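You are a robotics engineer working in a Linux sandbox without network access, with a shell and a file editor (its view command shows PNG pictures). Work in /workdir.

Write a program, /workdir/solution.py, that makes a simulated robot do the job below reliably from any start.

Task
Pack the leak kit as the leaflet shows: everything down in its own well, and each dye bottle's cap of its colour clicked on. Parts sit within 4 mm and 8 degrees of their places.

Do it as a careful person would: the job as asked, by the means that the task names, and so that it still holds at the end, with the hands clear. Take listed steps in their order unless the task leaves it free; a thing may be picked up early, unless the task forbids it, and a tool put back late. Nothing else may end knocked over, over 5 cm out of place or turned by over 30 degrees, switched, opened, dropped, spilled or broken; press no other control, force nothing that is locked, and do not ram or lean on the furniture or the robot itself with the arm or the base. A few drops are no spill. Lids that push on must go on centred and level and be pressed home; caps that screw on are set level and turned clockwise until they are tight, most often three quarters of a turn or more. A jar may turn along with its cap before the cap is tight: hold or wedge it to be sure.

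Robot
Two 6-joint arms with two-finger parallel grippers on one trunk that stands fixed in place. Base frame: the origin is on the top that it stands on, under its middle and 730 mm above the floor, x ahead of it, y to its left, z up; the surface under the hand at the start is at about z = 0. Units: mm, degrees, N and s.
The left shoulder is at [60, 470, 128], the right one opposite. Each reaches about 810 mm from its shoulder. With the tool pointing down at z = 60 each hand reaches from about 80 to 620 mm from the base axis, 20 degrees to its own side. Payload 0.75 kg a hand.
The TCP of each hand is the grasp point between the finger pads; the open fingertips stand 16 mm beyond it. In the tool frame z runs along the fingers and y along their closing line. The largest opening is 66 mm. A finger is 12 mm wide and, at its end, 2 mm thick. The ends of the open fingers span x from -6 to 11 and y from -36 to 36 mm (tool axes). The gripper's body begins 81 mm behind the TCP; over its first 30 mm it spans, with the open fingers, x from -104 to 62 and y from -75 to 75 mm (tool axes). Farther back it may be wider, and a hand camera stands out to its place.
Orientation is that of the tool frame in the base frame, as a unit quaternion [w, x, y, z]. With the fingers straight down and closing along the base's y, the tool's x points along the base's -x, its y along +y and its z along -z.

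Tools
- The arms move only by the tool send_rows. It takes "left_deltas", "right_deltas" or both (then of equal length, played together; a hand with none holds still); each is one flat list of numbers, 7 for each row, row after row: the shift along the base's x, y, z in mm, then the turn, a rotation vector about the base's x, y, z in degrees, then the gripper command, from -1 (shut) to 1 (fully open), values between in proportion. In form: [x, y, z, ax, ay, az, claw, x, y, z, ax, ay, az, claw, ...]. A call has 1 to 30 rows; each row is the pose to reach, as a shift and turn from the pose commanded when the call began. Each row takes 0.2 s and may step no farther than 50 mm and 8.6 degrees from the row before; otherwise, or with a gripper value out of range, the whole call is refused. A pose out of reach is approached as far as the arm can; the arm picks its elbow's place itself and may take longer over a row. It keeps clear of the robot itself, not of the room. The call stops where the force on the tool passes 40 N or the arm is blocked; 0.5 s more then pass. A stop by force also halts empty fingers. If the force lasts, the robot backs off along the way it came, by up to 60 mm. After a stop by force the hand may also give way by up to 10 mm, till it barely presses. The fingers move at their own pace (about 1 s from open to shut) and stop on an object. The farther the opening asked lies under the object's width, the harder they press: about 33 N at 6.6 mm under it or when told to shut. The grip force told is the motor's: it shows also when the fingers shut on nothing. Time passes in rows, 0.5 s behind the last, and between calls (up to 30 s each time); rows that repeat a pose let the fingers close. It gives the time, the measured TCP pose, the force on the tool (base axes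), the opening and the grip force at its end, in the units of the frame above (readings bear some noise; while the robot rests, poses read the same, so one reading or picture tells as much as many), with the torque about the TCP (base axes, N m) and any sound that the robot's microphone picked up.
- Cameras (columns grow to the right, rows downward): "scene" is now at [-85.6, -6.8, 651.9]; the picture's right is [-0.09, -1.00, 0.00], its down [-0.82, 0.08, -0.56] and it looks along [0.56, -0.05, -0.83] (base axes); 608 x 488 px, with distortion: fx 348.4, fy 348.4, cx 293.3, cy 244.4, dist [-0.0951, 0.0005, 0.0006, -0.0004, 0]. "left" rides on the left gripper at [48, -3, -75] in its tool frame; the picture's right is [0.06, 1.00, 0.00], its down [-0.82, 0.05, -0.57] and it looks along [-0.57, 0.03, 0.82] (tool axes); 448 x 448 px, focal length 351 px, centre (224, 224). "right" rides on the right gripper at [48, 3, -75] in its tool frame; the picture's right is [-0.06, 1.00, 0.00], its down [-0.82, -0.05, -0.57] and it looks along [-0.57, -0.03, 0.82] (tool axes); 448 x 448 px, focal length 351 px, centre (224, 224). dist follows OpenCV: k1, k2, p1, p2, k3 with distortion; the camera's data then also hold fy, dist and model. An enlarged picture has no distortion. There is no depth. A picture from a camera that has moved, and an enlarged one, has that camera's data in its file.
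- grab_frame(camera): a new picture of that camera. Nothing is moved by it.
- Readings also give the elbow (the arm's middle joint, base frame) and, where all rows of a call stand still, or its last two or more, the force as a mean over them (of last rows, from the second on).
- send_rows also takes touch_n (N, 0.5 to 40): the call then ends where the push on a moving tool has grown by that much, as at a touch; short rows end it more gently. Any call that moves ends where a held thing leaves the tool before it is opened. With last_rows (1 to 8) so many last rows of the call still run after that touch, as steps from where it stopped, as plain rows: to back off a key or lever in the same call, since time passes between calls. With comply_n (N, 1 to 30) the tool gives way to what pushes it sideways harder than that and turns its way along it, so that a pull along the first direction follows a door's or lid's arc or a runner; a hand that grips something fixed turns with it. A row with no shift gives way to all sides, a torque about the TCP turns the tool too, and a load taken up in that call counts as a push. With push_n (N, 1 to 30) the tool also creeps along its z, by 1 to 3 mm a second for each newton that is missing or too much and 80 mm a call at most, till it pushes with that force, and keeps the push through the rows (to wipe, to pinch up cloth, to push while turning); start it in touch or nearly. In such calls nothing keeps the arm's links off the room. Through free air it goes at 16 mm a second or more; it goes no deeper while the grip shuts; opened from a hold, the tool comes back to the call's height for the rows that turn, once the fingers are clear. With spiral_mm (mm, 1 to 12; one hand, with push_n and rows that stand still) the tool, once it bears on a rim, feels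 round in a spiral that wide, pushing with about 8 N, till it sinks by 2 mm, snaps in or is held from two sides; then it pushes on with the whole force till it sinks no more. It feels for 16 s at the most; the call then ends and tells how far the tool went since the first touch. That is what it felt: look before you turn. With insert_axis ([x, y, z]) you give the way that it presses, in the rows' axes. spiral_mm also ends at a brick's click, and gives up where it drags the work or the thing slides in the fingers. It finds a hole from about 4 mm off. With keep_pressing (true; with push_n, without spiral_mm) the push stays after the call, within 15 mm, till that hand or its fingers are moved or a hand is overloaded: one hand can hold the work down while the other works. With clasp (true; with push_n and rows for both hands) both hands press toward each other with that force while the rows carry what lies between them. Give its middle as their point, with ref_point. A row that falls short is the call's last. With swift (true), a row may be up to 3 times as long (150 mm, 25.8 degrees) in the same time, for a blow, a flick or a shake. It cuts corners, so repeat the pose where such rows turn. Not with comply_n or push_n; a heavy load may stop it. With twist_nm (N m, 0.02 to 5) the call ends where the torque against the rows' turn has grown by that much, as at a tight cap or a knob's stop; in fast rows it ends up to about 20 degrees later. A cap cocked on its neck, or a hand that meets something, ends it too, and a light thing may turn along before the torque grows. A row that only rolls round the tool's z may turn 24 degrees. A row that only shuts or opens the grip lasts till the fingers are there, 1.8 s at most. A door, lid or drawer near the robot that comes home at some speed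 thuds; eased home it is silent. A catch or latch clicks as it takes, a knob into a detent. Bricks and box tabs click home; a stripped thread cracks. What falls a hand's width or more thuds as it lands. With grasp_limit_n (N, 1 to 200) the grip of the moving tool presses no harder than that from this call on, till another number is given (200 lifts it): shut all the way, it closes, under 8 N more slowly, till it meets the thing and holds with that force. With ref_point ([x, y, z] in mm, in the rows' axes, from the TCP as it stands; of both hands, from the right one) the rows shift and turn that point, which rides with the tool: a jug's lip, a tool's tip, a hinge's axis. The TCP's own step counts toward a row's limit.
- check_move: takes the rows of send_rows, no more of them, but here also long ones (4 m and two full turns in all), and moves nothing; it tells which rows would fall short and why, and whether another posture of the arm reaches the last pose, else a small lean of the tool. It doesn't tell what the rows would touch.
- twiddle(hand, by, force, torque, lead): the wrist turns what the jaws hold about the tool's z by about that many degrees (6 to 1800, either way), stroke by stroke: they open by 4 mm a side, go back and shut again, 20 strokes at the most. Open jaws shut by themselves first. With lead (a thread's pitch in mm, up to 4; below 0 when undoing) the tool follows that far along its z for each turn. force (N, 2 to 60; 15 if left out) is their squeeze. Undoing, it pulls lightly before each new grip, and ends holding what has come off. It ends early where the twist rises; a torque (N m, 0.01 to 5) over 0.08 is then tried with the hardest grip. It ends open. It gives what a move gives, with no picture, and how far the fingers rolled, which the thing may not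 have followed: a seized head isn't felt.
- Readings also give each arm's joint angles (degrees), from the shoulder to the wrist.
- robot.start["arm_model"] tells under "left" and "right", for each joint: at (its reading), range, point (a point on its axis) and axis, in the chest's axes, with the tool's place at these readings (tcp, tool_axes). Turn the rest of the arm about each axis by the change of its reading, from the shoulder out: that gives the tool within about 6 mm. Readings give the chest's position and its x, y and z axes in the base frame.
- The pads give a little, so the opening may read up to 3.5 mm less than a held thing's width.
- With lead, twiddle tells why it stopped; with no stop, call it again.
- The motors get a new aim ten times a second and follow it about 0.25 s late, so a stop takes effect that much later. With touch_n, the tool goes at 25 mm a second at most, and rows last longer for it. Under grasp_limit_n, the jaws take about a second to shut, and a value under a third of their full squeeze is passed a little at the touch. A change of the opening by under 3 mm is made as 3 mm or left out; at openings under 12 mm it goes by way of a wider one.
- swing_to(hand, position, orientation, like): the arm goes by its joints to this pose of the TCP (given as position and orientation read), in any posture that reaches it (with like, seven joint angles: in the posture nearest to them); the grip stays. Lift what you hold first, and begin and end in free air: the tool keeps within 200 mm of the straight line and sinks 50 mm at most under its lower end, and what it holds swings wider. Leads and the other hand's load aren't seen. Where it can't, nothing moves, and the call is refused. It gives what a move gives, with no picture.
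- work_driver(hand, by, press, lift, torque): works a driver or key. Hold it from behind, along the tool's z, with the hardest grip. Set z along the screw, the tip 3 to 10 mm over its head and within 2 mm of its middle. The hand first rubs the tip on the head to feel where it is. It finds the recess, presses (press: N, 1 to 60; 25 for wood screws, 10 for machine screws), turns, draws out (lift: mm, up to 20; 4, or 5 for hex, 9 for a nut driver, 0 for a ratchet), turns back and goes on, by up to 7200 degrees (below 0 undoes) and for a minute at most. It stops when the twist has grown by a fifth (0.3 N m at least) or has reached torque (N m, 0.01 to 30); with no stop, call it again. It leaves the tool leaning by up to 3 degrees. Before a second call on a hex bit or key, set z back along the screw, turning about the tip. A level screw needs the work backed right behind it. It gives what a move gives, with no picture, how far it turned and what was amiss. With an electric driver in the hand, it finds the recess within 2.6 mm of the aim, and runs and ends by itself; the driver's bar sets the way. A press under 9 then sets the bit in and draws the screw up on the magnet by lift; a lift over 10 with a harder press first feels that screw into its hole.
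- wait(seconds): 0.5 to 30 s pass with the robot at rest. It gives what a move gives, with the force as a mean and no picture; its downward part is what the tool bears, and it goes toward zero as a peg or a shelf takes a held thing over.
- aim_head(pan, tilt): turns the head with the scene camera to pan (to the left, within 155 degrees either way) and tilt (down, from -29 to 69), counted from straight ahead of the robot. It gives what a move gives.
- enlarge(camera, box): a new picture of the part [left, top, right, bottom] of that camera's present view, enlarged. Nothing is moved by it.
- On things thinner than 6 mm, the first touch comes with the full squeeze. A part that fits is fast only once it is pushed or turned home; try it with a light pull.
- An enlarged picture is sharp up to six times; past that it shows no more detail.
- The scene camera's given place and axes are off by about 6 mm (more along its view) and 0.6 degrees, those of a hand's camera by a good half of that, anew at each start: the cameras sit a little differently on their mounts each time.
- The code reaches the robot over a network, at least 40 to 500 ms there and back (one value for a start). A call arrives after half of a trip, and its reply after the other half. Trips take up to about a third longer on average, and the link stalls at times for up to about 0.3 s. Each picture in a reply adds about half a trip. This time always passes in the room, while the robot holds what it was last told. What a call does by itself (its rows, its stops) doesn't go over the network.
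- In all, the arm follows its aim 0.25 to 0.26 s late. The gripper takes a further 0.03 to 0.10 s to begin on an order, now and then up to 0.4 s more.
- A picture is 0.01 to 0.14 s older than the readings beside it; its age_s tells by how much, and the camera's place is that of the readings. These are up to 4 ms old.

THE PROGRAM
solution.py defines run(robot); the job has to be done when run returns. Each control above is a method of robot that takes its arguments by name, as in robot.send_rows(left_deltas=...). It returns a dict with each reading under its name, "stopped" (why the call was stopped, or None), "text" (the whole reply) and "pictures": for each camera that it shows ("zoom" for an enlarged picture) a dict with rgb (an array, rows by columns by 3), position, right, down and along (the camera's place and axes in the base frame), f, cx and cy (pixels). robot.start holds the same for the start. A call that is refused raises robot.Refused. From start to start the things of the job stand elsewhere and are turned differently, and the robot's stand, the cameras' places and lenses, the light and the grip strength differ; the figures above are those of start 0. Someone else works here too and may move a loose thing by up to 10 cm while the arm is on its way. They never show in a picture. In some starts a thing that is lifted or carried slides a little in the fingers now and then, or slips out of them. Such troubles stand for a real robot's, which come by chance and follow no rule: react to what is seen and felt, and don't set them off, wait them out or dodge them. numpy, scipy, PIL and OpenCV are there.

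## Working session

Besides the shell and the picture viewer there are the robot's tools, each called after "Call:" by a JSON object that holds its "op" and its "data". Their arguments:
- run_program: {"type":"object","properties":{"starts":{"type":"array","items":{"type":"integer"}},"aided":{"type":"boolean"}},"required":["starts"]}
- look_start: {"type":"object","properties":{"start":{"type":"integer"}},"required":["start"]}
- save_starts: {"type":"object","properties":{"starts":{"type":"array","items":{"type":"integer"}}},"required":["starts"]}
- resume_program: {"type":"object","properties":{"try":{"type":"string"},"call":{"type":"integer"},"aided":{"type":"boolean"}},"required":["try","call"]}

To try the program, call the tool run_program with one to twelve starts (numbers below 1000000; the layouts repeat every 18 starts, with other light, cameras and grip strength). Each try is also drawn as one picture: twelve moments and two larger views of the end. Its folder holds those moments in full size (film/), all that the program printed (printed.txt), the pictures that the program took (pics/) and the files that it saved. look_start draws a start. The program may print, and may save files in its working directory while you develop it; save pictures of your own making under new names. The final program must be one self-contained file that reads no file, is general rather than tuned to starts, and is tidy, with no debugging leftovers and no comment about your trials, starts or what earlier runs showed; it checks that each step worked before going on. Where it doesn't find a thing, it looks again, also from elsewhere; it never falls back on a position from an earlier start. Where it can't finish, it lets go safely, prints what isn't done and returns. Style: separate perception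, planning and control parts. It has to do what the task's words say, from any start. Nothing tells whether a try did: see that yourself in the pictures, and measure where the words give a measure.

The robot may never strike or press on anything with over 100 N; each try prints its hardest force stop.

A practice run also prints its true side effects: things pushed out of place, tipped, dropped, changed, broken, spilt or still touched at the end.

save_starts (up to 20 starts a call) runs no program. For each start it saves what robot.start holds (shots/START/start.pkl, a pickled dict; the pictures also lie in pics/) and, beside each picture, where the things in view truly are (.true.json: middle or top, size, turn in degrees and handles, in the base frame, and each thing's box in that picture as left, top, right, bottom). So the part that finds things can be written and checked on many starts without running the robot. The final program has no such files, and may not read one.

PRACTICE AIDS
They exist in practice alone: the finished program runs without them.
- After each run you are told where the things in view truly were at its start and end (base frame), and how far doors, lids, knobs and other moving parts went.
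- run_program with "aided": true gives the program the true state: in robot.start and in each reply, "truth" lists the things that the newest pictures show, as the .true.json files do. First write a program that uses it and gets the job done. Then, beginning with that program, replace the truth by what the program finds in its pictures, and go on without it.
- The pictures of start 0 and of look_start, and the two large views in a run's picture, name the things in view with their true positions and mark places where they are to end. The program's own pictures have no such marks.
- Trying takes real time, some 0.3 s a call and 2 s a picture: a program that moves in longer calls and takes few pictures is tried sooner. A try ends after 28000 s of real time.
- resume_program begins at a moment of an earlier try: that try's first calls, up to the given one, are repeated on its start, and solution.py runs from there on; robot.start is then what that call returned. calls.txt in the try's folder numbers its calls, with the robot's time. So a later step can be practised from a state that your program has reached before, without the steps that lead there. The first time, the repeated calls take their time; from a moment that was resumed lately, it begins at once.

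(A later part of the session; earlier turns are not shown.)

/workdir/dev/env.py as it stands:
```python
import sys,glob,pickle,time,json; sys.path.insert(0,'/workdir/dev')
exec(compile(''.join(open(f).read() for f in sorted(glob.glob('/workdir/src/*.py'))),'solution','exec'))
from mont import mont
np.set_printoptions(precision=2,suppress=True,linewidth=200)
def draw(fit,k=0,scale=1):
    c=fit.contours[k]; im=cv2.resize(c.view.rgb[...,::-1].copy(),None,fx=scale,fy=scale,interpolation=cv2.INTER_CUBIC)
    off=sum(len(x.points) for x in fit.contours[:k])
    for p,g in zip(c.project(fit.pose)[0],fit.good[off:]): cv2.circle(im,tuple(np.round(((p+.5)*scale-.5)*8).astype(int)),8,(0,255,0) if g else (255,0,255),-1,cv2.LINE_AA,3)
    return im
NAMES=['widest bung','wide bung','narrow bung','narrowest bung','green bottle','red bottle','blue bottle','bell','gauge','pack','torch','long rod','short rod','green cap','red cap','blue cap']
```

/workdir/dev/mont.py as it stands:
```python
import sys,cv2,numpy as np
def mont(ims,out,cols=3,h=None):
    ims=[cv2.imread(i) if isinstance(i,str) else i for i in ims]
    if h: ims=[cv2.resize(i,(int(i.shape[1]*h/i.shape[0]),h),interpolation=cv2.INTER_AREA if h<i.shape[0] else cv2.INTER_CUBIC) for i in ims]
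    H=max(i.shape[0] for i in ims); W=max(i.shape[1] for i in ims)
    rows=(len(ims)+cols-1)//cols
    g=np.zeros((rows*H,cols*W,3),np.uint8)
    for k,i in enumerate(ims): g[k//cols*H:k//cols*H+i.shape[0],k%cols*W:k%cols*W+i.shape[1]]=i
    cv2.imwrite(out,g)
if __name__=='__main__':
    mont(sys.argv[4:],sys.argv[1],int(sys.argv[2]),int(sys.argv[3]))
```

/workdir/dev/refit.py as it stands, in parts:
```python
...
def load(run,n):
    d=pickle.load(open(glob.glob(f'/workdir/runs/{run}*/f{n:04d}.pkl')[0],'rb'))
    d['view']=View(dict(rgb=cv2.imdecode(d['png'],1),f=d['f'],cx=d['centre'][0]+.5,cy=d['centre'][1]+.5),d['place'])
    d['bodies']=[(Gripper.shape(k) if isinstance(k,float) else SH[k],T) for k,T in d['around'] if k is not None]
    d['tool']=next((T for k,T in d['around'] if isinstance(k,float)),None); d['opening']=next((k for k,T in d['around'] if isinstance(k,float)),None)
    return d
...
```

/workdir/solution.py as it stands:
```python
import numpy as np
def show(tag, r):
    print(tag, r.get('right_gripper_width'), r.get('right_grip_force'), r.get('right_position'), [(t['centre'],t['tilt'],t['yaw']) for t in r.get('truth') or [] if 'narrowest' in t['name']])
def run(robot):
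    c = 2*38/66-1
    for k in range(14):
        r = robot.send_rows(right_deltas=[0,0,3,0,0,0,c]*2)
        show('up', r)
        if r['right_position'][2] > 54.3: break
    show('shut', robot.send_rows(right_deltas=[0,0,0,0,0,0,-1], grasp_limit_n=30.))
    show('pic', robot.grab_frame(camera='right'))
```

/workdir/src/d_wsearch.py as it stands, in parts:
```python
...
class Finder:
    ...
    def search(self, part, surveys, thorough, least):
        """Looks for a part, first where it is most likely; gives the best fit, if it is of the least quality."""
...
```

```bash
cd /workdir && cat src/f_plan.py
```

```text
# ======================================================================================
# Planning: clearance, routes, and the choice of arm, grasp and stopover
# ======================================================================================

class Space:
    """The free space round one arm, and the tool's poses at which it has had setbacks."""

    ENOUGH = 22.
    FINGER_MARGINS = np.tile(1 + (Gripper.TIP[2] - Gripper.SECTIONS[:, 0]) / 14, 10)

    def __init__(self, world, kin):
        self.world, self.kin, self.shunned = world, kin, []

    def gaps(self, q, opening, left_out=(), held=None, enough=ENOUGH):
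        """The least room (mm) round the arm in each posture; held is a part with its pose in the tool frame."""
        T, elbow, wrist = self.kin.limbs(q)
        across, shares = unit(np.cross(Z, wrist - self.kin.shoulder))[:, None], np.linspace(0, 1, 9)[1:, None]
        upper = self.kin.shoulder + (elbow - self.kin.shoulder)[:, None] * shares[2:]
        fore = elbow[:, None] + (wrist - elbow)[:, None] * shares
        links = [link + side * across * half for side in (1, -1) for link, half in ((upper, 28), (fore, 30 - 22 * shares))]
        points = [apply(T, Gripper.fingers(opening)), apply(T, Gripper.BALLS[:, :3])] + links
        radii = [self.FINGER_MARGINS, Gripper.BALLS[:, 3], np.full(28, 36.)]
        if held:
            points, radii = points + [apply(T @ held[1], held[0].skin)], radii + [np.ones(len(held[0].skin))]
        points, radii = np.concatenate(points, 1).reshape(-1, 3), np.tile(np.concatenate(radii), len(q))
        low, high, room = points - radii[:, None], points + radii[:, None], np.full(len(points), enough)
        for shape, place in self.world.bodies(*left_out):
            corners = apply(place, shape.corners)
            near = np.flatnonzero(low[:, 2] < corners[:, 2].max() + enough)
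            for k in (1, 0):
                near = near[(low[near, k] < corners[:, k].max() + enough) & (high[near, k] > corners[:, k].min() - enough)]
            if len(near):
                away = shape.distance((points[near] - place[:3, 3]) @ place[:3, :3], radii[near] + enough)
                room[near] = np.minimum(room[near], away - radii[near])
        own = np.linalg.norm(apply(T, Gripper.BALLS[:, :3])[..., :2] - self.kin.shoulder[:2], axis=-1).min(1) - 85
        return np.minimum(room.reshape(len(q), -1).min(1), own)

    def exits(self, q):
        """Postures above, behind and aslant above a posture."""
        T = self.kin.tool(q)
        ways = np.array([Z, unit(Z - T[:3, 2]), -T[:3, 2]])
        raised, ok = self.kin.solve(shifted(T, np.vstack([ways * 35, ways * 75])))
        return np.vstack([raised[ok], q - np.outer([3, 7, 15, 28], SHOULDER), q - [[4, 9, 0, 0, 0, 0], [-4, 9, 0, 0, 0, 0]]])

    def route(self, start, goal, opening, left_out=(), held=None, roomy=35.):
        """Postures along a short path that keeps well clear of everything, with the room at each; or None."""
        random, exits, routes = np.random.default_rng(0), [self.exits(start), self.exits(goal)], []
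        for count, scatter in ((30, 1), (80, 1.7), (160, 2.5)):
            between = start + (goal - start) * random.uniform(-.1, 1.1, (count, 6)) - np.outer(random.uniform(5, 35, count), SHOULDER)
            between = np.clip(between + scatter * random.normal(size=(count, 6)) * (8, 6, 10, 10, 12, 0), self.kin.LOW, self.kin.HIGH)
            routes += filter(None, [self.link(start, goal, exits, between, lambda q: self.gaps(q, opening, left_out, held, roomy), roomy)])
            if routes and (routes[-1][1] < 10).sum() < 8:
                break
        return min(routes, key=lambda route: np.exp(-route[1] / 4).sum(), default=None)

    @staticmethod
    def link(start, goal, exits, between, gaps, roomy):
        """The best such path by way of the exits of both ends and of some postures between them."""
        nodes = np.vstack([start, goal, *exits, between])
        owner = np.repeat([1, 0, 0, 1, 2], [1, 1, len(exits[0]), len(exits[1]), len(between)])

        def toll(room):
            return 1 + ((roomy - room) / 8) ** 2 + np.exp(np.minimum((5 - room) / 1.5, 12))

        rooms = gaps(nodes)
        lengths = np.linalg.norm((nodes[:, None] - nodes) * (8, 8, 6, 3, 3, 2), axis=-1)
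        costs = 25 + lengths + np.minimum(lengths, 40) * (toll(rooms)[:, None] + toll(rooms) - 2) / 4
        for end in (0, 1):
            costs[end, owner != end] = costs[owner != end, end] = 0
        legs, guessed = {}, np.ones(costs.shape, bool)
        for _ in range(300):
            before, path = dijkstra(costs, indices=0, return_predecessors=True)[1], [1]
            while path[0] != 0:
                path.insert(0, before[path[0]])
            unknown = [leg for leg in zip(path, path[1:]) if leg not in legs]
            if not unknown:
                postures, room = (np.concatenate(column) for column in zip(*(legs[leg] for leg in zip(path, path[1:]))))
                return (postures, room) if room.min() > min(2, rooms[:2].min() - 2) else None
            for a, b in unknown:
                q = np.linspace(nodes[a], nodes[b], int(lengths[a, b] / 14) + 3)[1:]
                legs[a, b] = q, gaps(q)
                costs[a, b], guessed[a, b] = 25 + lengths[a, b] * toll(legs[a, b][1]).mean(), False
            costs[guessed] *= 1.02
        return None

    def widest(self, postures, least, left_out):
        """The opening, of least or some more, that still leaves the fingers room in all these postures."""
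        for opening in np.minimum(least + np.array([10, 7, 4]), Gripper.FULL_OPENING):
            if self.gaps(postures, opening, left_out).min() > min(3, self.gaps(postures, least, left_out).min() - .3):
                return opening
        return least

    def strain(self, T, leeway=0.):
        """The postures for these tool poses, and how awkward they are (inf where the arm can't take them)."""
        q, ok = self.kin.solve(T, leeway)
        spare = np.minimum(q - self.kin.LOW, self.kin.HIGH - q)
        cost = (np.maximum(1 - spare / (5, 5, 20, 10, 12, 10), 0) ** 2).sum(-1) * 3 + 2 * (spare.min(-1) < 0)
        for other in self.shunned:
            cost += 5 * (np.abs(T - other) < (.25, .25, .25, 12)).all((-1, -2))
        return q, np.where(ok, cost, np.inf)


def evolve(rate, low, high, scatter):
    """A random search for numbers between low and high that closes in on the best; rate gives the costs of rows of
    numbers, strictly or leniently. Gives the least cost, and its row."""
    random = np.random.default_rng(0)
    rows = random.uniform(low, high, (60000, len(low)))
    for share in (1, .6, .4, .2):
        best = np.repeat(rows[np.argsort(rate(rows, False))[:40]], 40, 0)
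        rows = np.clip(best + share * random.normal(size=best.shape) * scatter, low, high)
    costs = rate(rows, True)
    return costs.min(), rows[[costs.argmin()]]


class Move:
    """A carry: the arm, its grasp (the tool in the part's frame), the part's pose at the end, and the tool's then."""

    def __init__(self, cost, arm=None, index=None, target=None, tool=None, final=False):
        self.cost, self.arm, self.index, self.target, self.tool, self.final = cost, arm, index, target, tool, final


class Planner:
    """Chooses how a part gets to its seat: in one carry, or with a stopover for a new grasp."""

    BACK, STOPOVER, LEAST_ROOM = 60., 7., -2.

    def __init__(self, world, spaces):
        self.world, self.spaces, self.intended = world, spaces, Move(np.inf)

    def reach(self, arm, tools, rise, back, gripping=True):
        """Postures at each tool pose, above it and behind it, and a cost that knows nothing of obstacles."""
        space, slant = self.spaces[arm], np.abs(tools[..., 2, 1]) * gripping
        q, strain = space.strain(np.stack([tools, shifted(tools, rise * Z), tools @ pose(-back * Z)]), 1)
        tilt, sight = angle_between(tools[..., :3, 2], -Z), angle_between((tools @ space.kin.mount)[..., :3, 2], -Z)
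        cost = strain.max(0) + (tilt / 40) ** 2 + 3 * slant ** 2 + 2 * (slant > .45) + (np.maximum(sight - 45, 0) / 25) ** 2
        return q, np.where((np.ptp(q, axis=0).max(-1) < 45) & (tilt < 88) & (slant < .55), cost, np.inf)

    def rate(self, arm, part, tools, openings, rise, back, push=0., least=LEAST_ROOM):
        """The cost of these tool poses at a part, the fingers being that far open and then closed, and pressing down with a push."""
        space, cost, down = self.spaces[arm], np.full(tools.shape[:-2], np.inf), tools[..., 2, 2] < 0
        q, costs = self.reach(arm, tools[down], rise, back, np.any(openings))
        if push:
            ok = np.isfinite(costs)
            costs[ok] += (np.linalg.norm(space.kin.give(q[0, ok], Gripper.TIP)[1][:, :2], axis=1) * push / 12) ** 2
        openings, room = np.broadcast_to(openings, cost.shape)[down], np.full(len(costs), Space.ENOUGH)
        for k, closing, spare in ((0, 0, 0), (1, 0, 0), (2, 0, 3), (0, 10, 0))[:3 + np.any(openings)]:
            ok = np.flatnonzero(np.isfinite(costs))
            for some in np.array_split(ok, len(ok) // 1500 + 1) if len(ok) else ():
                room[some] = np.minimum(room[some], space.gaps(q[k, some], openings[some] - closing, [part.shape]) - spare)
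            costs[room < least] = np.inf
        cost[down] = costs + 4 * np.exp(-np.maximum(room, least) / 2.5) + 2 * (room < 0) + 8 * (room < -2.5)
        return cost

    def picks(self, arm, part, T, grasps):
        """For each grasp the least cost of taking the part from the pose T, and the tool's pose then."""
        tools = T @ part.spins[:, None] @ grasps.poses
        cost = self.rate(arm, part, tools, grasps.openings, 10, self.BACK, part.push * (T is part.pose and self.world.lodged(part)))
        return cost.min(0), tools[cost.argmin(0), np.arange(len(grasps.poses))]

    def places(self, arm, part, T, grasps, final):
        """For each grasp the least cost of setting the part down at the pose T, and the tool's pose when it lets go."""
        costs, poses = np.full(len(grasps.poses), np.inf), np.zeros(grasps.poses.shape)
        for lift in np.unique(np.linspace(0, part.drop if final else 4, 13 if final and len(costs) == 1 else 4)):
            fall = .3 * lift + final * max(lift - part.depth + 2, 0)
            todo = np.flatnonzero(costs > fall + 1.5)
            tools = shifted(T, lift * Z) @ part.spins[:, None] @ grasps.poses[todo]
            cost = self.rate(arm, part, tools, grasps.releases[todo], final * part.depth - lift + 10, 35, final * part.push) + fall
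            better = cost.min(0) < costs[todo]
            costs[todo[better]], poses[todo[better]] = cost.min(0)[better], tools[cost.argmin(0), np.arange(len(todo))][better]
        return costs, poses

    def first_move(self, part):
        """The arm, the tool's pose and the grasp to take the part with, or None."""
        taken = {arm: self.picks(arm, part, part.pose, part.grasps) for arm in self.spaces}
        move = self.intended = self.carry(part, part.grasps, {arm: taken[arm][0] + part.grasps.costs for arm in self.spaces})
        if np.isfinite(move.cost):
            return move.arm, taken[move.arm][1][move.index], part.grasps[move.index]
        return None

    def pressing_move(self, part):
        """The same for a part that is only to be pressed on."""
        taken = {arm: self.picks(arm, part, part.pose, part.grasps) for arm in self.spaces}
        arm = min(taken, key=lambda arm: (taken[arm][0] + part.grasps.costs).min())
        k = (taken[arm][0] + part.grasps.costs).argmin()
        return (arm, taken[arm][1][k], part.grasps[k]) if np.isfinite(taken[arm][0][k]) else None

    def makeshift_move(self, part):
        """The same with no thought of what comes next, to get a part out of an awkward place: a search among grasps
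        that are skewed and off their usual spot."""
        def rate(arm, rows, strict):
            grasps = part.varied_grasps(rows)
            cost = self.rate(arm, part, part.pose @ grasps.poses, grasps.openings, 10, self.BACK, least=-3 if strict else -15) + grasps.costs
            ok = np.flatnonzero(np.isfinite(cost))
            if len(ok):
                cover = part.cover(grasps[ok]) * part.fits(grasps[ok]) * (grasps.breadths[ok] < Gripper.FULL_OPENING - 5)
                cost[ok] += np.where(cover > 2, 14 * np.exp(-cover / 1.8), np.inf)
            return cost

        limits = np.array([180, 12, 6, 22, 26])
        low, high = np.r_[0, -limits], np.r_[len(part.grasps.poses), limits]
        cost, row, arm = min((evolve(partial(rate, arm), low, high, (0, 8, 2, 1, 4, 4)) + (arm,) for arm in self.spaces), key=itemgetter(0))
        grasp = part.varied_grasps(row)[0]
        return (arm, part.pose @ grasp.poses, grasp) if np.isfinite(cost) else None

    def rolling_move(self, part):
        """The arm, the tool's pose and a level stroke for shut fingertips to roll a lying part away from what it is
        stuck against; or None. The farther behind its top they touch it, the farther they get it."""
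        axis, radius, fingers = part.pose[:3, 2], part.shape.high[0], Gripper.fingers(0)
        if not part.round or abs(axis[2]) > .3:
            return None
        way = max(np.outer((1, -1), unit(np.cross(Z, axis))), key=lambda way: self.world.room(part, shifted(part.pose, 6 * way)))
        stroke = (2 * radius + 8) * way

        def touches(rows):
            bearing, lean, roll, along, behind = rows.T
            turns = about(2, bearing) @ about(1, lean) @ about(2, roll - bearing) @ DOWN
            outward = np.outer(np.cos(behind), Z) - np.outer(np.sin(behind), way)
            foremost = fingers[((outward[:, None] @ turns)[:, 0] @ fingers.T).argmin(1)]
            return pose(part.centre() + np.outer(along, axis) + radius * outward, turns) @ pose(-foremost), foremost[:, 2] == Gripper.TIP[2]

        def rate(arm, rows, strict):
            tools, by_tip = touches(rows)
            cost = sum(self.rate(arm, part, T, 0, 10, self.BACK, least=-2.5 if strict else -15) for T in (tools, shifted(tools, stroke)))
            return np.where(by_tip, cost - 14 * rows[:, 4] + 2 * (rows[:, 3] / part.shape.reach) ** 2, np.inf)

        half = .3 * (part.shape.high - part.shape.low)[2]
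        low, high = (-180, 0, -180, -half, -.5), (180, 60, 180, half, 1.1)
        cost, row, arm = min((evolve(partial(rate, arm), low, high, (6, 4, 10, 6, .12)) + (arm,) for arm in self.spaces), key=itemgetter(0))
        return (arm, shifted(touches(row)[0][0], -2 * way), stroke) if np.isfinite(cost) else None

    def next_move(self, part, arm, grasp, aside):
        """The way on for a part in the fingers. A way to its seat that has turned out not to work is shunned."""
        move = self.carry(part, grasp, {arm: np.zeros(1)}, aside)
        if self.intended.final and not (move.final or aside):
            self.spaces[arm].shunned.append(self.intended.tool)
        self.intended = move
        return move if move.arm or aside else self.next_move(part, arm, grasp, True)

    def carry(self, part, grasps, costs, aside=False):
        """The cheapest way on for a part that is held by one of these grasps, at these costs for each arm."""
        seat, best = self.world.seat(part), Move(np.inf)

        def consider(target, final, onward):
            nonlocal best
            for arm, cost in costs.items():
                ok = np.flatnonzero(cost + onward < best.cost)
                if len(ok):
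                    more, tools = self.places(arm, part, target, grasps[ok], final)
                    k = (cost[ok] + more).argmin()
                    move = Move(cost[ok[k]] + more[k] + onward, arm, ok[k], target, tools[k], final)
                    best = move if move.cost < best.cost else best

        if not aside:
            consider(seat, True, 0)
        if best.cost > self.STOPOVER + 3 and any(np.isfinite(cost).any() for cost in costs.values()):
            lasts = {arm: self.places(arm, part, seat, part.grasps, True)[0] + part.grasps.costs for arm in self.spaces}
            for T, bound in self.stopovers(part, [(grasps, costs)] + [(part.grasps, lasts)] * (not aside)):
                if bound + self.STOPOVER < best.cost:
                    onward = [30.] * aside
                    for arm, cost in lasts.items():
                        ok = np.flatnonzero(np.isfinite(cost))
                        onward += list(cost[ok] + self.picks(arm, part, T, part.grasps[ok])[0]) if len(ok) else []
                    consider(T, False, self.STOPOVER + min(onward, default=np.inf))
        return best

    def resting_poses(self, part, rest, teams):
        """Poses on the mat or on the foam where the part rests safely, with room round it: for each team of arms some
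        that are in reach of all of them."""
        world = self.world
        local = np.vstack([grid(np.arange(-100, 170, 22), np.arange(-396, 397, 22)).reshape(-1, 2),
                           grid(np.arange(-84, 85, 7), np.arange(-140, 141, 7)).reshape(-1, 2)])
        spots = apply(world.case, np.insert(local, 2, 0, 1))
        spots[:, 2] = world.level(spots[:, :2])
        body = apply(rest, part.skin)
        foot, body = (np.linalg.norm(points[:, :2], axis=1).max() for points in (body[body[:, 2] < body[:, 2].min() + 1.5], body))
        lying = abs(rest[2, 2]) < .99
        rim = local[:, None] + circle(foot + 5 if lying else foot - 1, 0, 4)[0][:, :2]
        hollow = np.any([well.holds(rim) for well in FOAM.wells], 0) | ((np.abs(rim) > FOAM.half - 2).any(-1) & (spots[:, 2:] > MAT_TOP))
        hollow |= lying & np.any([well.holds(local) for well in FOAM.wells], 0)[:, None]
        room = np.where(hollow.mean(1) > (0 if lying else .2), -1, 25.)
        ring = spots[:, None] + np.vstack([circle(r, 3, 12)[0] for r in (body, body / 2)])
        for shape, T in world.bodies(part.shape, *world.fixtures[:2]):
            gaps = shape.distance(apply(inverse(T), ring.reshape(-1, 3)), 25).reshape(len(spots), -1).min(1)
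            room = np.minimum(room, np.where((shape is world.case_shape) & (spots[:, 2] > MAT_TOP), 12, gaps))
        cost = np.where(room < 5, np.inf, np.linalg.norm(spots - world.seat(part)[:3, 3], axis=1) / 150 - room / 8 + 10 * hollow.mean(1))
        far = {arm: np.linalg.norm(spots[:, :2] - space.kin.shoulder[:2], axis=1) for arm, space in self.spaces.items()}
        chosen = []
        for team in teams * (24 // len(teams) + 4 * (len(teams) > 1)):
            total = cost + np.max([np.maximum(np.abs(far[arm] - 440) - 60, 0) for arm in team], 0) / 25
            if np.isfinite(total.min()):
                chosen.append(spots[total.argmin()])
                cost[np.linalg.norm(spots - chosen[-1], axis=1) < 25] = np.inf
        return (pose(np.reshape(chosen, (-1, 3)))[:, None] @ spin(2, part.headings(rest, 30)) @ rest).reshape(-1, 4, 4)

    def stopovers(self, part, legs):
        """Poses to rest the part in, the most promising first, each with a lower bound of the cost of the legs."""
        legs = [(grasps, {arm: cost for arm, cost in costs.items() if np.isfinite(cost).any()}) for grasps, costs in legs]
        if not all(costs for _, costs in legs):
            return []
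        teams = sorted({tuple(sorted({giver, taker})) for giver in legs[0][1] for taker in legs[-1][1]})
        poses = np.vstack([self.resting_poses(part, part.rests[k], teams) for k in part.steady])
        bounds = np.zeros(len(poses))
        for grasps, costs in legs:
            alive, least = np.flatnonzero(np.isfinite(bounds)), np.full(len(poses), np.inf)
            for arm, cost in costs.items():
                few = np.argsort(cost)[:np.isfinite(cost).sum()]
                for k in few[::len(few) // 16 + 1]:
                    tools = poses[alive, None] @ part.spins @ grasps.poses[k]
                    level = (tools[..., 2, 2] < -.2) & (np.abs(tools[..., 2, 1]) < .45)
                    reach = np.full(level.shape, np.inf)
                    reach[level] = self.reach(arm, tools[level], 10, self.BACK)[1]
                    least[alive] = np.minimum(least[alive], reach.min(1) + cost[k])
            bounds += least
        order = np.argsort(bounds)[:np.isfinite(bounds).sum()]
        return [(poses[k], bounds[k] + .5) for k in np.r_[order[:20], order[20::len(order) // 30 + 1]]]
```

```bash
cd /workdir && cp tmp/sol_034.py solution.py && python3 dev/mont.py tmp/m.png 4 400 runs/032_start58/d00{92,93,94,95,98,99}.jpg runs/032_start58/d0{100,102}.jpg; cat dev/refit.py; sed -n 166,201p runs/032_start58/log.txt | cut -c1-150
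```

```text
from env import *
W=World(); SH={p.name:p.shape for p in W.parts}; SH['case']=W.case_shape; SH['leaflet']=W.leaflet_shape; SH.update(enumerate(W.fixtures)); PART={p.name:p for p in W.parts}
def load(run,n):
    d=pickle.load(open(glob.glob(f'/workdir/runs/{run}*/f{n:04d}.pkl')[0],'rb'))
    d['view']=View(dict(rgb=cv2.imdecode(d['png'],1),f=d['f'],cx=d['centre'][0]+.5,cy=d['centre'][1]+.5),d['place'])
    d['bodies']=[(Gripper.shape(k) if isinstance(k,float) else SH[k],T) for k,T in d['around'] if k is not None]
    d['tool']=next((T for k,T in d['around'] if isinstance(k,float)),None); d['opening']=next((k for k,T in d['around'] if isinstance(k,float)),None)
    return d
def every(run): return sorted(int(f[-8:-4]) for f in glob.glob(f'/workdir/runs/{run}*/f*.pkl'))
def crop(view,im,centre,mm,size=400,scale=1):
    c=view.project(centre)*scale; h=mm*view.f/np.linalg.norm(centre-view.eye)*scale; s=size/2/h
    return cv2.warpAffine(im,np.array([[s,0,size/2-s*c[0]],[0,s,size/2-s*c[1]]]),(size,size),flags=cv2.INTER_CUBIC)
def tile(ims,cols=4):
    ims=list(ims)+[ims[0]*0]*(-len(ims)%cols); cv2.imwrite('/workdir/tmp/m.png',np.vstack([np.hstack(ims[k:k+cols]) for k in range(0,len(ims),cols)]))
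def truth_of(d):
    p=PART[d['shape']]; c=apply(d['pose'],[p.shape.middle])[0]
    return min([t for t in d['truth'] if t['name'].split()[-1]==p.name.split()[-1]],key=lambda t:np.linalg.norm(t['centre']-c))
def index(*runs):
    out=[]
    for r in runs:
        for n in every(r):
            d=pickle.load(open(glob.glob(f'/workdir/runs/{r}*/f{n:04d}.pkl')[0],'rb'))
            out.append((r,n,d['shape'],d['tag'],any(isinstance(k,float) for k,T in d['around']),d['args'][2]))
    return out
 376 #234    grip 28.00 -> 27.90 0.10
 376 #234 SETBACK the fingers did not close on it
 376 #237 TAKE narrowest bung right [ 573.3 -463.    36.9] tilt 30 w 17.00 q [-9.8 29.3 87.2 30.5 54.7 95.6]
 387 #241    fit narrowest bung d90 q0.11/192 [ 2.2  0.   0.   0.1 -0.  31.3]
 387 #241    fit narrowest bung d91 q0.09/173 [ 1.7 -1.7 -0.1  1.9 -5.   1.8]
 387 #241 NEAR narrowest bung d92 q0.65/214
 387 #241    fit narrowest bung d93 q0.65/217 [ 0.   0.  -0.1 -2.6 -3.1 -0.3]
 387 #241   taken False TRUE [22.7  5.8  1.2] tilt 86 yaw 51.0
 387 #241 TAKE narrowest bung right [ 585.3 -449.8   25.8] tilt 45 w 17.00 q [ -12.    29.2   99.3   58.1   42.1 -111.7]
 396 #245    fit narrowest bung d94 q0.73/187 [ 0.5  1.1  0.5 -0.5  0.2 -0.3]
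 399 #247    fit narrowest bung d95 q0.75/184 [-0.5 -0.8  0.6 -0.2 -0.1 -0.1]
 401 #248    line [-0.1  0.4  0.1  0.1  0.2] -> [-0.1  0.4  0.1  0.1  0.2] h10 0
 404 #250    lower [ 0.7 -0.5 -0.3 -0.2 -0.1 -0.2] 2
 405 #251    grip 0.00 -> 0.00 24.00
 406 #252    grip 28.00 -> 27.90 0.00
 406 #252 SETBACK the fingers did not close on it
 406 #255 TAKE narrowest bung right [ 585.4 -449.5   26.9] tilt 7 w 17.00 q [  1.7  34.8  76.5  -4.8  61.8 129.5]
 418 #259    fit narrowest bung d96 q0.14/209 [ 1.6  2.1  0.1 -0.1  0.1  1.4]
 418 #259    fit narrowest bung d97 q0.14/222 [ 3.7 -0.8  1.3 -3.6  2.7  3.8]
 418 #259 NEAR narrowest bung d98 q0.71/163
 418 #259    fit narrowest bung d99 q0.70/163 [-0.   0.   0.1 -0.1  0.1  0. ]
 418 #259   taken False TRUE [10.1 -9.3 -2.4] tilt 92 yaw 146.0
 418 #259 TAKE narrowest bung right [ 611.9 -441.7   27.4] tilt 15 w 27.00 q [  6.5  38.3  70.6 -15.   60.4 -46.4]
 428 #263    fit narrowest bung d100 q0.64/241 [ 0.  -0.2 -0.3 31.8 45.9  0.1]
 428 #263    fit narrowest bung d101 q0.64/241 [ 0.  -0.2 -0.3 31.1 44.6  0.3]
 428 #263   taken False TRUE [10.1 -9.1 -2.2] tilt 92 yaw 146.0
 428 #263    plan narrowest bung False 0.84
 428 #263 MAKESHIFT narrowest bung ('right', array([-0.8,  0. ,  0.7]), array([7.2])) 2.01
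 428 #263 TAKE narrowest bung right [ 611.9 -441.9   27.2] tilt 5 w 27.00 q [  2.9  42.4  62.   -7.1  72.1 126.5]
 439 #267    fit narrowest bung d102 q0.85/204 [-0.1  0.3 -0.1 -0.4 -0.1 -0.3]
 442 #269    fit narrowest bung d103 q0.82/209 [ 0.2 -0.2  0.5 -0.5  0.2 -0. ]
 443 #270    line [ 0.4 -0.3 -0.  -0.1  0.3] -> [ 0.4 -0.3 -0.  -0.1  0.3] h10 0
 446 #272    lower [-1.2 -0.2 -2.7  0.1  0.3 -0.5] 2
 448 #273    grip 0.00 -> 16.70 31.10
 448 #273   taken True TRUE [ 8.  -9.2 -2.6] tilt 92 yaw 144.0
 449 #275    held d104 q0.77/186 [-0.3  0.4  0.3  0.5  0.7  0.7] w 16.70 sq
```

View /workdir/tmp/m.png

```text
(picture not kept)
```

```bash
cd /workdir && cat > dev/slide.py <<'E'
import glob,re,numpy as np
out=[]
for f in sorted(glob.glob('/workdir/runs/03[12]*/log.txt')):
    cur=None; pressed=False
    for l in open(f):
        m=re.search(r'SET (\w+ bung) final.*tilt (\d+)',l)
        if m: cur=(m[1],int(m[2])); pressed=False
        elif ' SET ' in l or 'TAKE' in l: cur=None
        if cur and 'stray' in l: pressed=True
        m=re.search(r'held d\d+ q([\d.]+)/\d+ \[(.*?)\]',l)
        if m and cur and pressed: out.append(cur+(float(m[1]),float(m[2].split()[2]))); cur=None
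for n in ('narrowest bung','narrow bung','wide bung','widest bung'):
    print(n,[(o[1],o[3]) for o in sorted(out,key=lambda o:o[1]) if o[0]==n])
E
python3 dev/slide.py
```

```text
narrowest bung [(0, -0.4), (1, -0.2), (1, -0.1), (1, -0.0), (2, -0.3), (9, -0.1), (9, -0.1), (10, 0.0), (10, -0.9), (10, -0.3), (11, -0.3), (11, -0.4), (20, -0.4), (20, -1.0), (20, 0.4), (20, 0.2), (20, -0.4), (22, -0.6), (30, 0.3), (30, 0.3), (41, -0.2)]
narrow bung [(0, 0.4), (1, -0.6), (1, -0.4), (9, -0.6), (10, -0.7), (10, -1.0), (10, -0.0), (11, -0.5), (20, -0.5), (20, -0.3), (20, -1.1), (20, -0.3), (20, 0.4), (20, 0.3), (20, -0.2), (23, -0.4), (29, -0.6), (30, -0.2), (30, 0.1), (30, -0.1), (31, -0.3)]
wide bung [(0, 0.1), (0, 0.1), (0, -0.3), (0, 0.2), (0, 0.3), (0, 0.0), (0, 0.3), (0, 0.3), (9, -0.2), (9, 0.3), (9, 0.0), (10, -0.0), (10, -0.2), (10, -0.0), (10, -0.8), (10, 0.1), (10, 0.0), (10, 0.4), (10, -0.2), (20, 0.1), (20, -0.2), (20, 0.2)]
widest bung [(0, -2.0), (0, 0.1), (0, -0.6), (0, -0.2), (1, 0.4), (9, 0.8), (10, 0.0), (10, -0.3), (10, 1.2), (10, 0.4), (10, -0.6), (11, 0.6), (11, 0.3), (11, 0.1), (19, -0.2), (20, -0.4), (20, -0.5), (31, -0.7), (40, 0.2), (40, 0.4), (41, 0.3)]
```

```bash
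cd /workdir && sed -n 1,75p src/d_vision.py; grep -n "merit\|quality" src/d_vision.py; grep -n -A12 "^PAINT\|^def in_sight\|^def turned" src/b_solids.py src/a_geom.py | cut -c1-200 | head -70
```

```text
# ======================================================================================
# Perception: pictures, and fitting shapes to their edges
# ======================================================================================

def tones(rgb):
    """Colours as (red against green, yellow against blue, brightness), all blind to the light's strength."""
    log = np.log(np.asarray(rgb, np.float32) + 20)
    return log @ np.array([[.9, .45, .2], [-.9, .45, .2], [0, -.9, .2]], np.float32)


PAINT_TONES = tones(list(PAINTS.values()))
PALE, SHINY, DULL = (np.isin(list(PAINTS), names) for names in (
    ['white', 'card', 'carton', 'unknown'], ['steel', 'grey', 'zinc'], ['foam', 'wall']))


class View:
    """A picture without distortion, and the pose of its camera (x right, y down, z along the view)."""

    def __init__(self, picture, place=None):
        self.rgb, self.f = picture['rgb'], picture['f']
        self.centre = np.array([picture['cx'], picture['cy']]) - .5
        self.size = np.array(self.rgb.shape[1::-1])
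        if place is None:
            axes = np.array([picture[k] for k in ('right', 'down', 'along')]).T
            place = pose(picture['position'], Rotation.from_matrix(axes).as_matrix())
        self.place, self.robot_parts = place, []
        self.smooth = cv2.GaussianBlur(self.rgb.astype(np.float32), (0, 0), .7)
        self.tones = np.dstack([tones(self.smooth), np.clip((self.smooth[..., 1] - 215) / 25, 0, 1)])  # the last is glare

    @property
    def eye(self):
        return self.place[:3, 3]

    def screen(self, bodies):
        """Notes the parts of the robot that may be in the camera's way."""
        self.robot_parts = [(shape, inverse(self.place) @ T) for shape, T in bodies]
        return self

    def screens(self):
        return [(shape, self.place @ T) for shape, T in self.robot_parts]

    def project(self, points):
        local = (np.asarray(points, float) - self.eye) @ self.place[:3, :3]
        return local[..., :2] / np.maximum(local[..., 2:], 1e-3) * self.f + self.centre

    def rays(self, pixels):
        flat = (np.asarray(pixels, float) - self.centre) / self.f
        return unit(np.concatenate([flat, np.ones_like(flat[..., :1])], -1)) @ self.place[:3, :3].T

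    def off_centre(self, points):
        return np.abs(self.project(points) / self.size - .5).max(-1)

    def shows(self, pixels, margin=3):
        return ((pixels > margin) & (pixels < self.size - 1 - margin)).all(-1)


def sample(image, pixels):
    pixels = pixels.astype(np.float32)
    return cv2.remap(image, pixels[..., 0], pixels[..., 1], cv2.INTER_LINEAR, borderMode=cv2.BORDER_REPLICATE)


class Contour:
    """The edges of a shape that should show in a view, each with the change of tone expected across it."""

    def __init__(self, view, shape, T, around, most=700):
        self.view = view
        points, ways = shape.edges((view.eye - T[:3, 3]) @ T[:3, :3])
        keep = np.flatnonzero(view.shows(view.project(apply(T, points))))
        keep = keep[::len(keep) // (2 * most) + 1]
        self.points, self.ways = points[keep], ways[keep]
        pixels, normals, scale = self.project(T)
        step = normals * np.maximum(.45 * scale, 1.1)[:, None]
        depth, paint, which = (a.reshape(2, -1) for a in cast(
164:    or their covariance. quality is the share of the expected edges that the pictures bear out.
171:        self.pose, self.quality, self.count, self.expected = guess, 0., 0, 0
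221:        self.quality = self.count / max(self.expected, 12)
224:    def merit(self):
src/b_solids.py:7:PAINTS = {
src/b_solids.py-8-    'yellow': (200, 155, 35), 'floor': (185, 145, 38), 'rubber': (38, 33, 26), 'steel': (150, 141, 122),
src/b_solids.py-9-    'brass': (165, 120, 42), 'white': (215, 203, 178), 'grey': (135, 131, 122), 'purple': (105, 72, 116),
src/b_solids.py-10-    'zinc': (88, 84, 68), 'dial': (238, 230, 198), 'orange': (175, 80, 32), 'foam': (87, 82, 76),
src/b_solids.py-11-    'wall': (36, 32, 25), 'mat': (145, 145, 122), 'table': (218, 176, 116), 'wood': (160, 125, 78),
src/b_solids.py-12-    'stop': (100, 62, 34), 'card': (170, 160, 136), 'finger': (42, 38, 32), 'unknown': (177, 148, 106),
src/b_solids.py-13-    'carton': (185, 172, 146),
src/b_solids.py-14-    'red': (185, 52, 40), 'red ring': (205, 90, 77), 'red bore': (55, 7, 4),
src/b_solids.py-15-    'green': (70, 132, 40), 'green ring': (119, 195, 84), 'green bore': (15, 45, 6),
src/b_solids.py-16-    'blue': (62, 96, 148), 'blue ring': (85, 122, 178), 'blue bore': (12, 24, 48)}
src/b_solids.py:17:PAINT = {name: k for k, name in enumerate(PAINTS)}
src/b_solids.py-18-
src/b_solids.py-19-
src/b_solids.py-20-def outline(corners, spacing, least=2):
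src/b_solids.py-21-    """Points along a closed polygon, with the direction of its sides."""
src/b_solids.py-22-    points, ways = [], []
src/b_solids.py-23-    for a, b in zip(corners, np.roll(corners, -1, 0)):
src/b_solids.py-24-        n = max(least, int(np.linalg.norm(b - a) / spacing))
src/b_solids.py-25-        points.append(a + (b - a) * (np.arange(n)[:, None] + .5) / n)
src/b_solids.py-26-        ways.append(np.tile(unit(b - a), (n, 1)))
src/b_solids.py-27-    return np.vstack(points), np.vstack(ways)
src/b_solids.py-28-
src/b_solids.py-29-
--
src/b_solids.py:274:def in_sight(bodies, eye, points):
src/b_solids.py-275-    """Whether none of the bodies hides these points from an eye."""
src/b_solids.py-276-    return cast(bodies, eye, unit(points - eye))[0] > np.linalg.norm(points - eye, axis=1)
--
src/a_geom.py:64:def turned(T, turn, about):
src/a_geom.py-65-    """T turned about a point that is given in the same frame as T."""
src/a_geom.py-66-    return pose(about + turn @ (T[:3, 3] - about), turn @ T[:3, :3])
src/a_geom.py-67-
src/a_geom.py-68-
src/a_geom.py-69-def spin(axis, degrees):
src/a_geom.py-70-    return pose(turn=about(axis, degrees))
src/a_geom.py-71-
src/a_geom.py-72-
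src/a_geom.py-73-def twist(six):
src/a_geom.py-74-    return pose(six[:3], rot(six[3:]))
src/a_geom.py-75-
src/a_geom.py-76-
```

```bash
cd /workdir/dev && cat > lying.py <<'E'
from refit import *
rows=[]
for f in sorted(glob.glob('/workdir/runs/0[23]*/log.txt')):
    run=f.split('/')[-2]
    for l in open(f):
        w=l.split()
        if len(w)>6 and w[2]=='fit' and w[4]=='bung':
            n=int(w[5][1:]); g=glob.glob(f'/workdir/runs/{run}/f{n:04d}.pkl')
            if g:
                d=pickle.load(open(g[0],'rb'))
                if abs(d['pose'][2,2])<.6: rows.append((run,n,w[3],w[6]))
print(len(rows),rows)
pickle.dump(rows,open('/workdir/tmp/lying.pkl','wb'))
E
timeout 500 python3 lying.py
```

```text
39 [('023_start14', 59, 'wide', 'q0.77/337'), ('023_start14', 60, 'wide', 'q0.84/301'), ('023_start14', 61, 'wide', 'q0.89/297'), ('023_start14', 62, 'wide', 'q0.81/301'), ('023_start14', 63, 'wide', 'q0.81/286'), ('023_start14', 64, 'wide', 'q0.68/282'), ('023_start14', 65, 'wide', 'q0.67/273'), ('023_start14', 66, 'wide', 'q0.79/269'), ('023_start14', 67, 'wide', 'q0.71/264'), ('023_start14', 68, 'wide', 'q0.71/238'), ('023_start14', 69, 'wide', 'q0.82/303'), ('023_start14', 70, 'wide', 'q0.87/305'), ('023_start14', 71, 'wide', 'q0.27/283'), ('023_start14', 72, 'wide', 'q0.84/275'), ('023_start14', 73, 'wide', 'q0.83/324'), ('023_start14', 74, 'wide', 'q0.82/305'), ('032_start58', 93, 'narrowest', 'q0.65/217'), ('032_start58', 94, 'narrowest', 'q0.73/187'), ('032_start58', 95, 'narrowest', 'q0.75/184'), ('032_start58', 96, 'narrowest', 'q0.14/209'), ('032_start58', 97, 'narrowest', 'q0.14/222'), ('032_start58', 99, 'narrowest', 'q0.70/163'), ('032_start58', 100, 'narrowest', 'q0.64/241'), ('032_start58', 101, 'narrowest', 'q0.64/241'), ('032_start58', 102, 'narrowest',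 'q0.85/204'), ('032_start58', 103, 'narrowest', 'q0.82/209'), ('032_start58', 113, 'narrowest', 'q0.28/177'), ('032_start58', 114, 'narrowest', 'q0.71/185'), ('032_start58', 115, 'narrowest', 'q0.62/233'), ('032_start58', 116, 'narrowest', 'q0.64/224'), ('032_start58', 117, 'narrowest', 'q0.73/216'), ('032_start58', 128, 'narrowest', 'q0.38/229'), ('032_start58', 129, 'narrowest', 'q0.77/228'), ('032_start58', 130, 'narrowest', 'q0.75/261'), ('032_start58', 131, 'narrowest', 'q0.76/264'), ('032_start58', 138, 'narrowest', 'q0.43/261'), ('032_start58', 139, 'narrowest', 'q0.68/231'), ('032_start58', 140, 'narrowest', 'q0.75/236'), ('032_start58', 141, 'narrowest', 'q0.79/211')]
```

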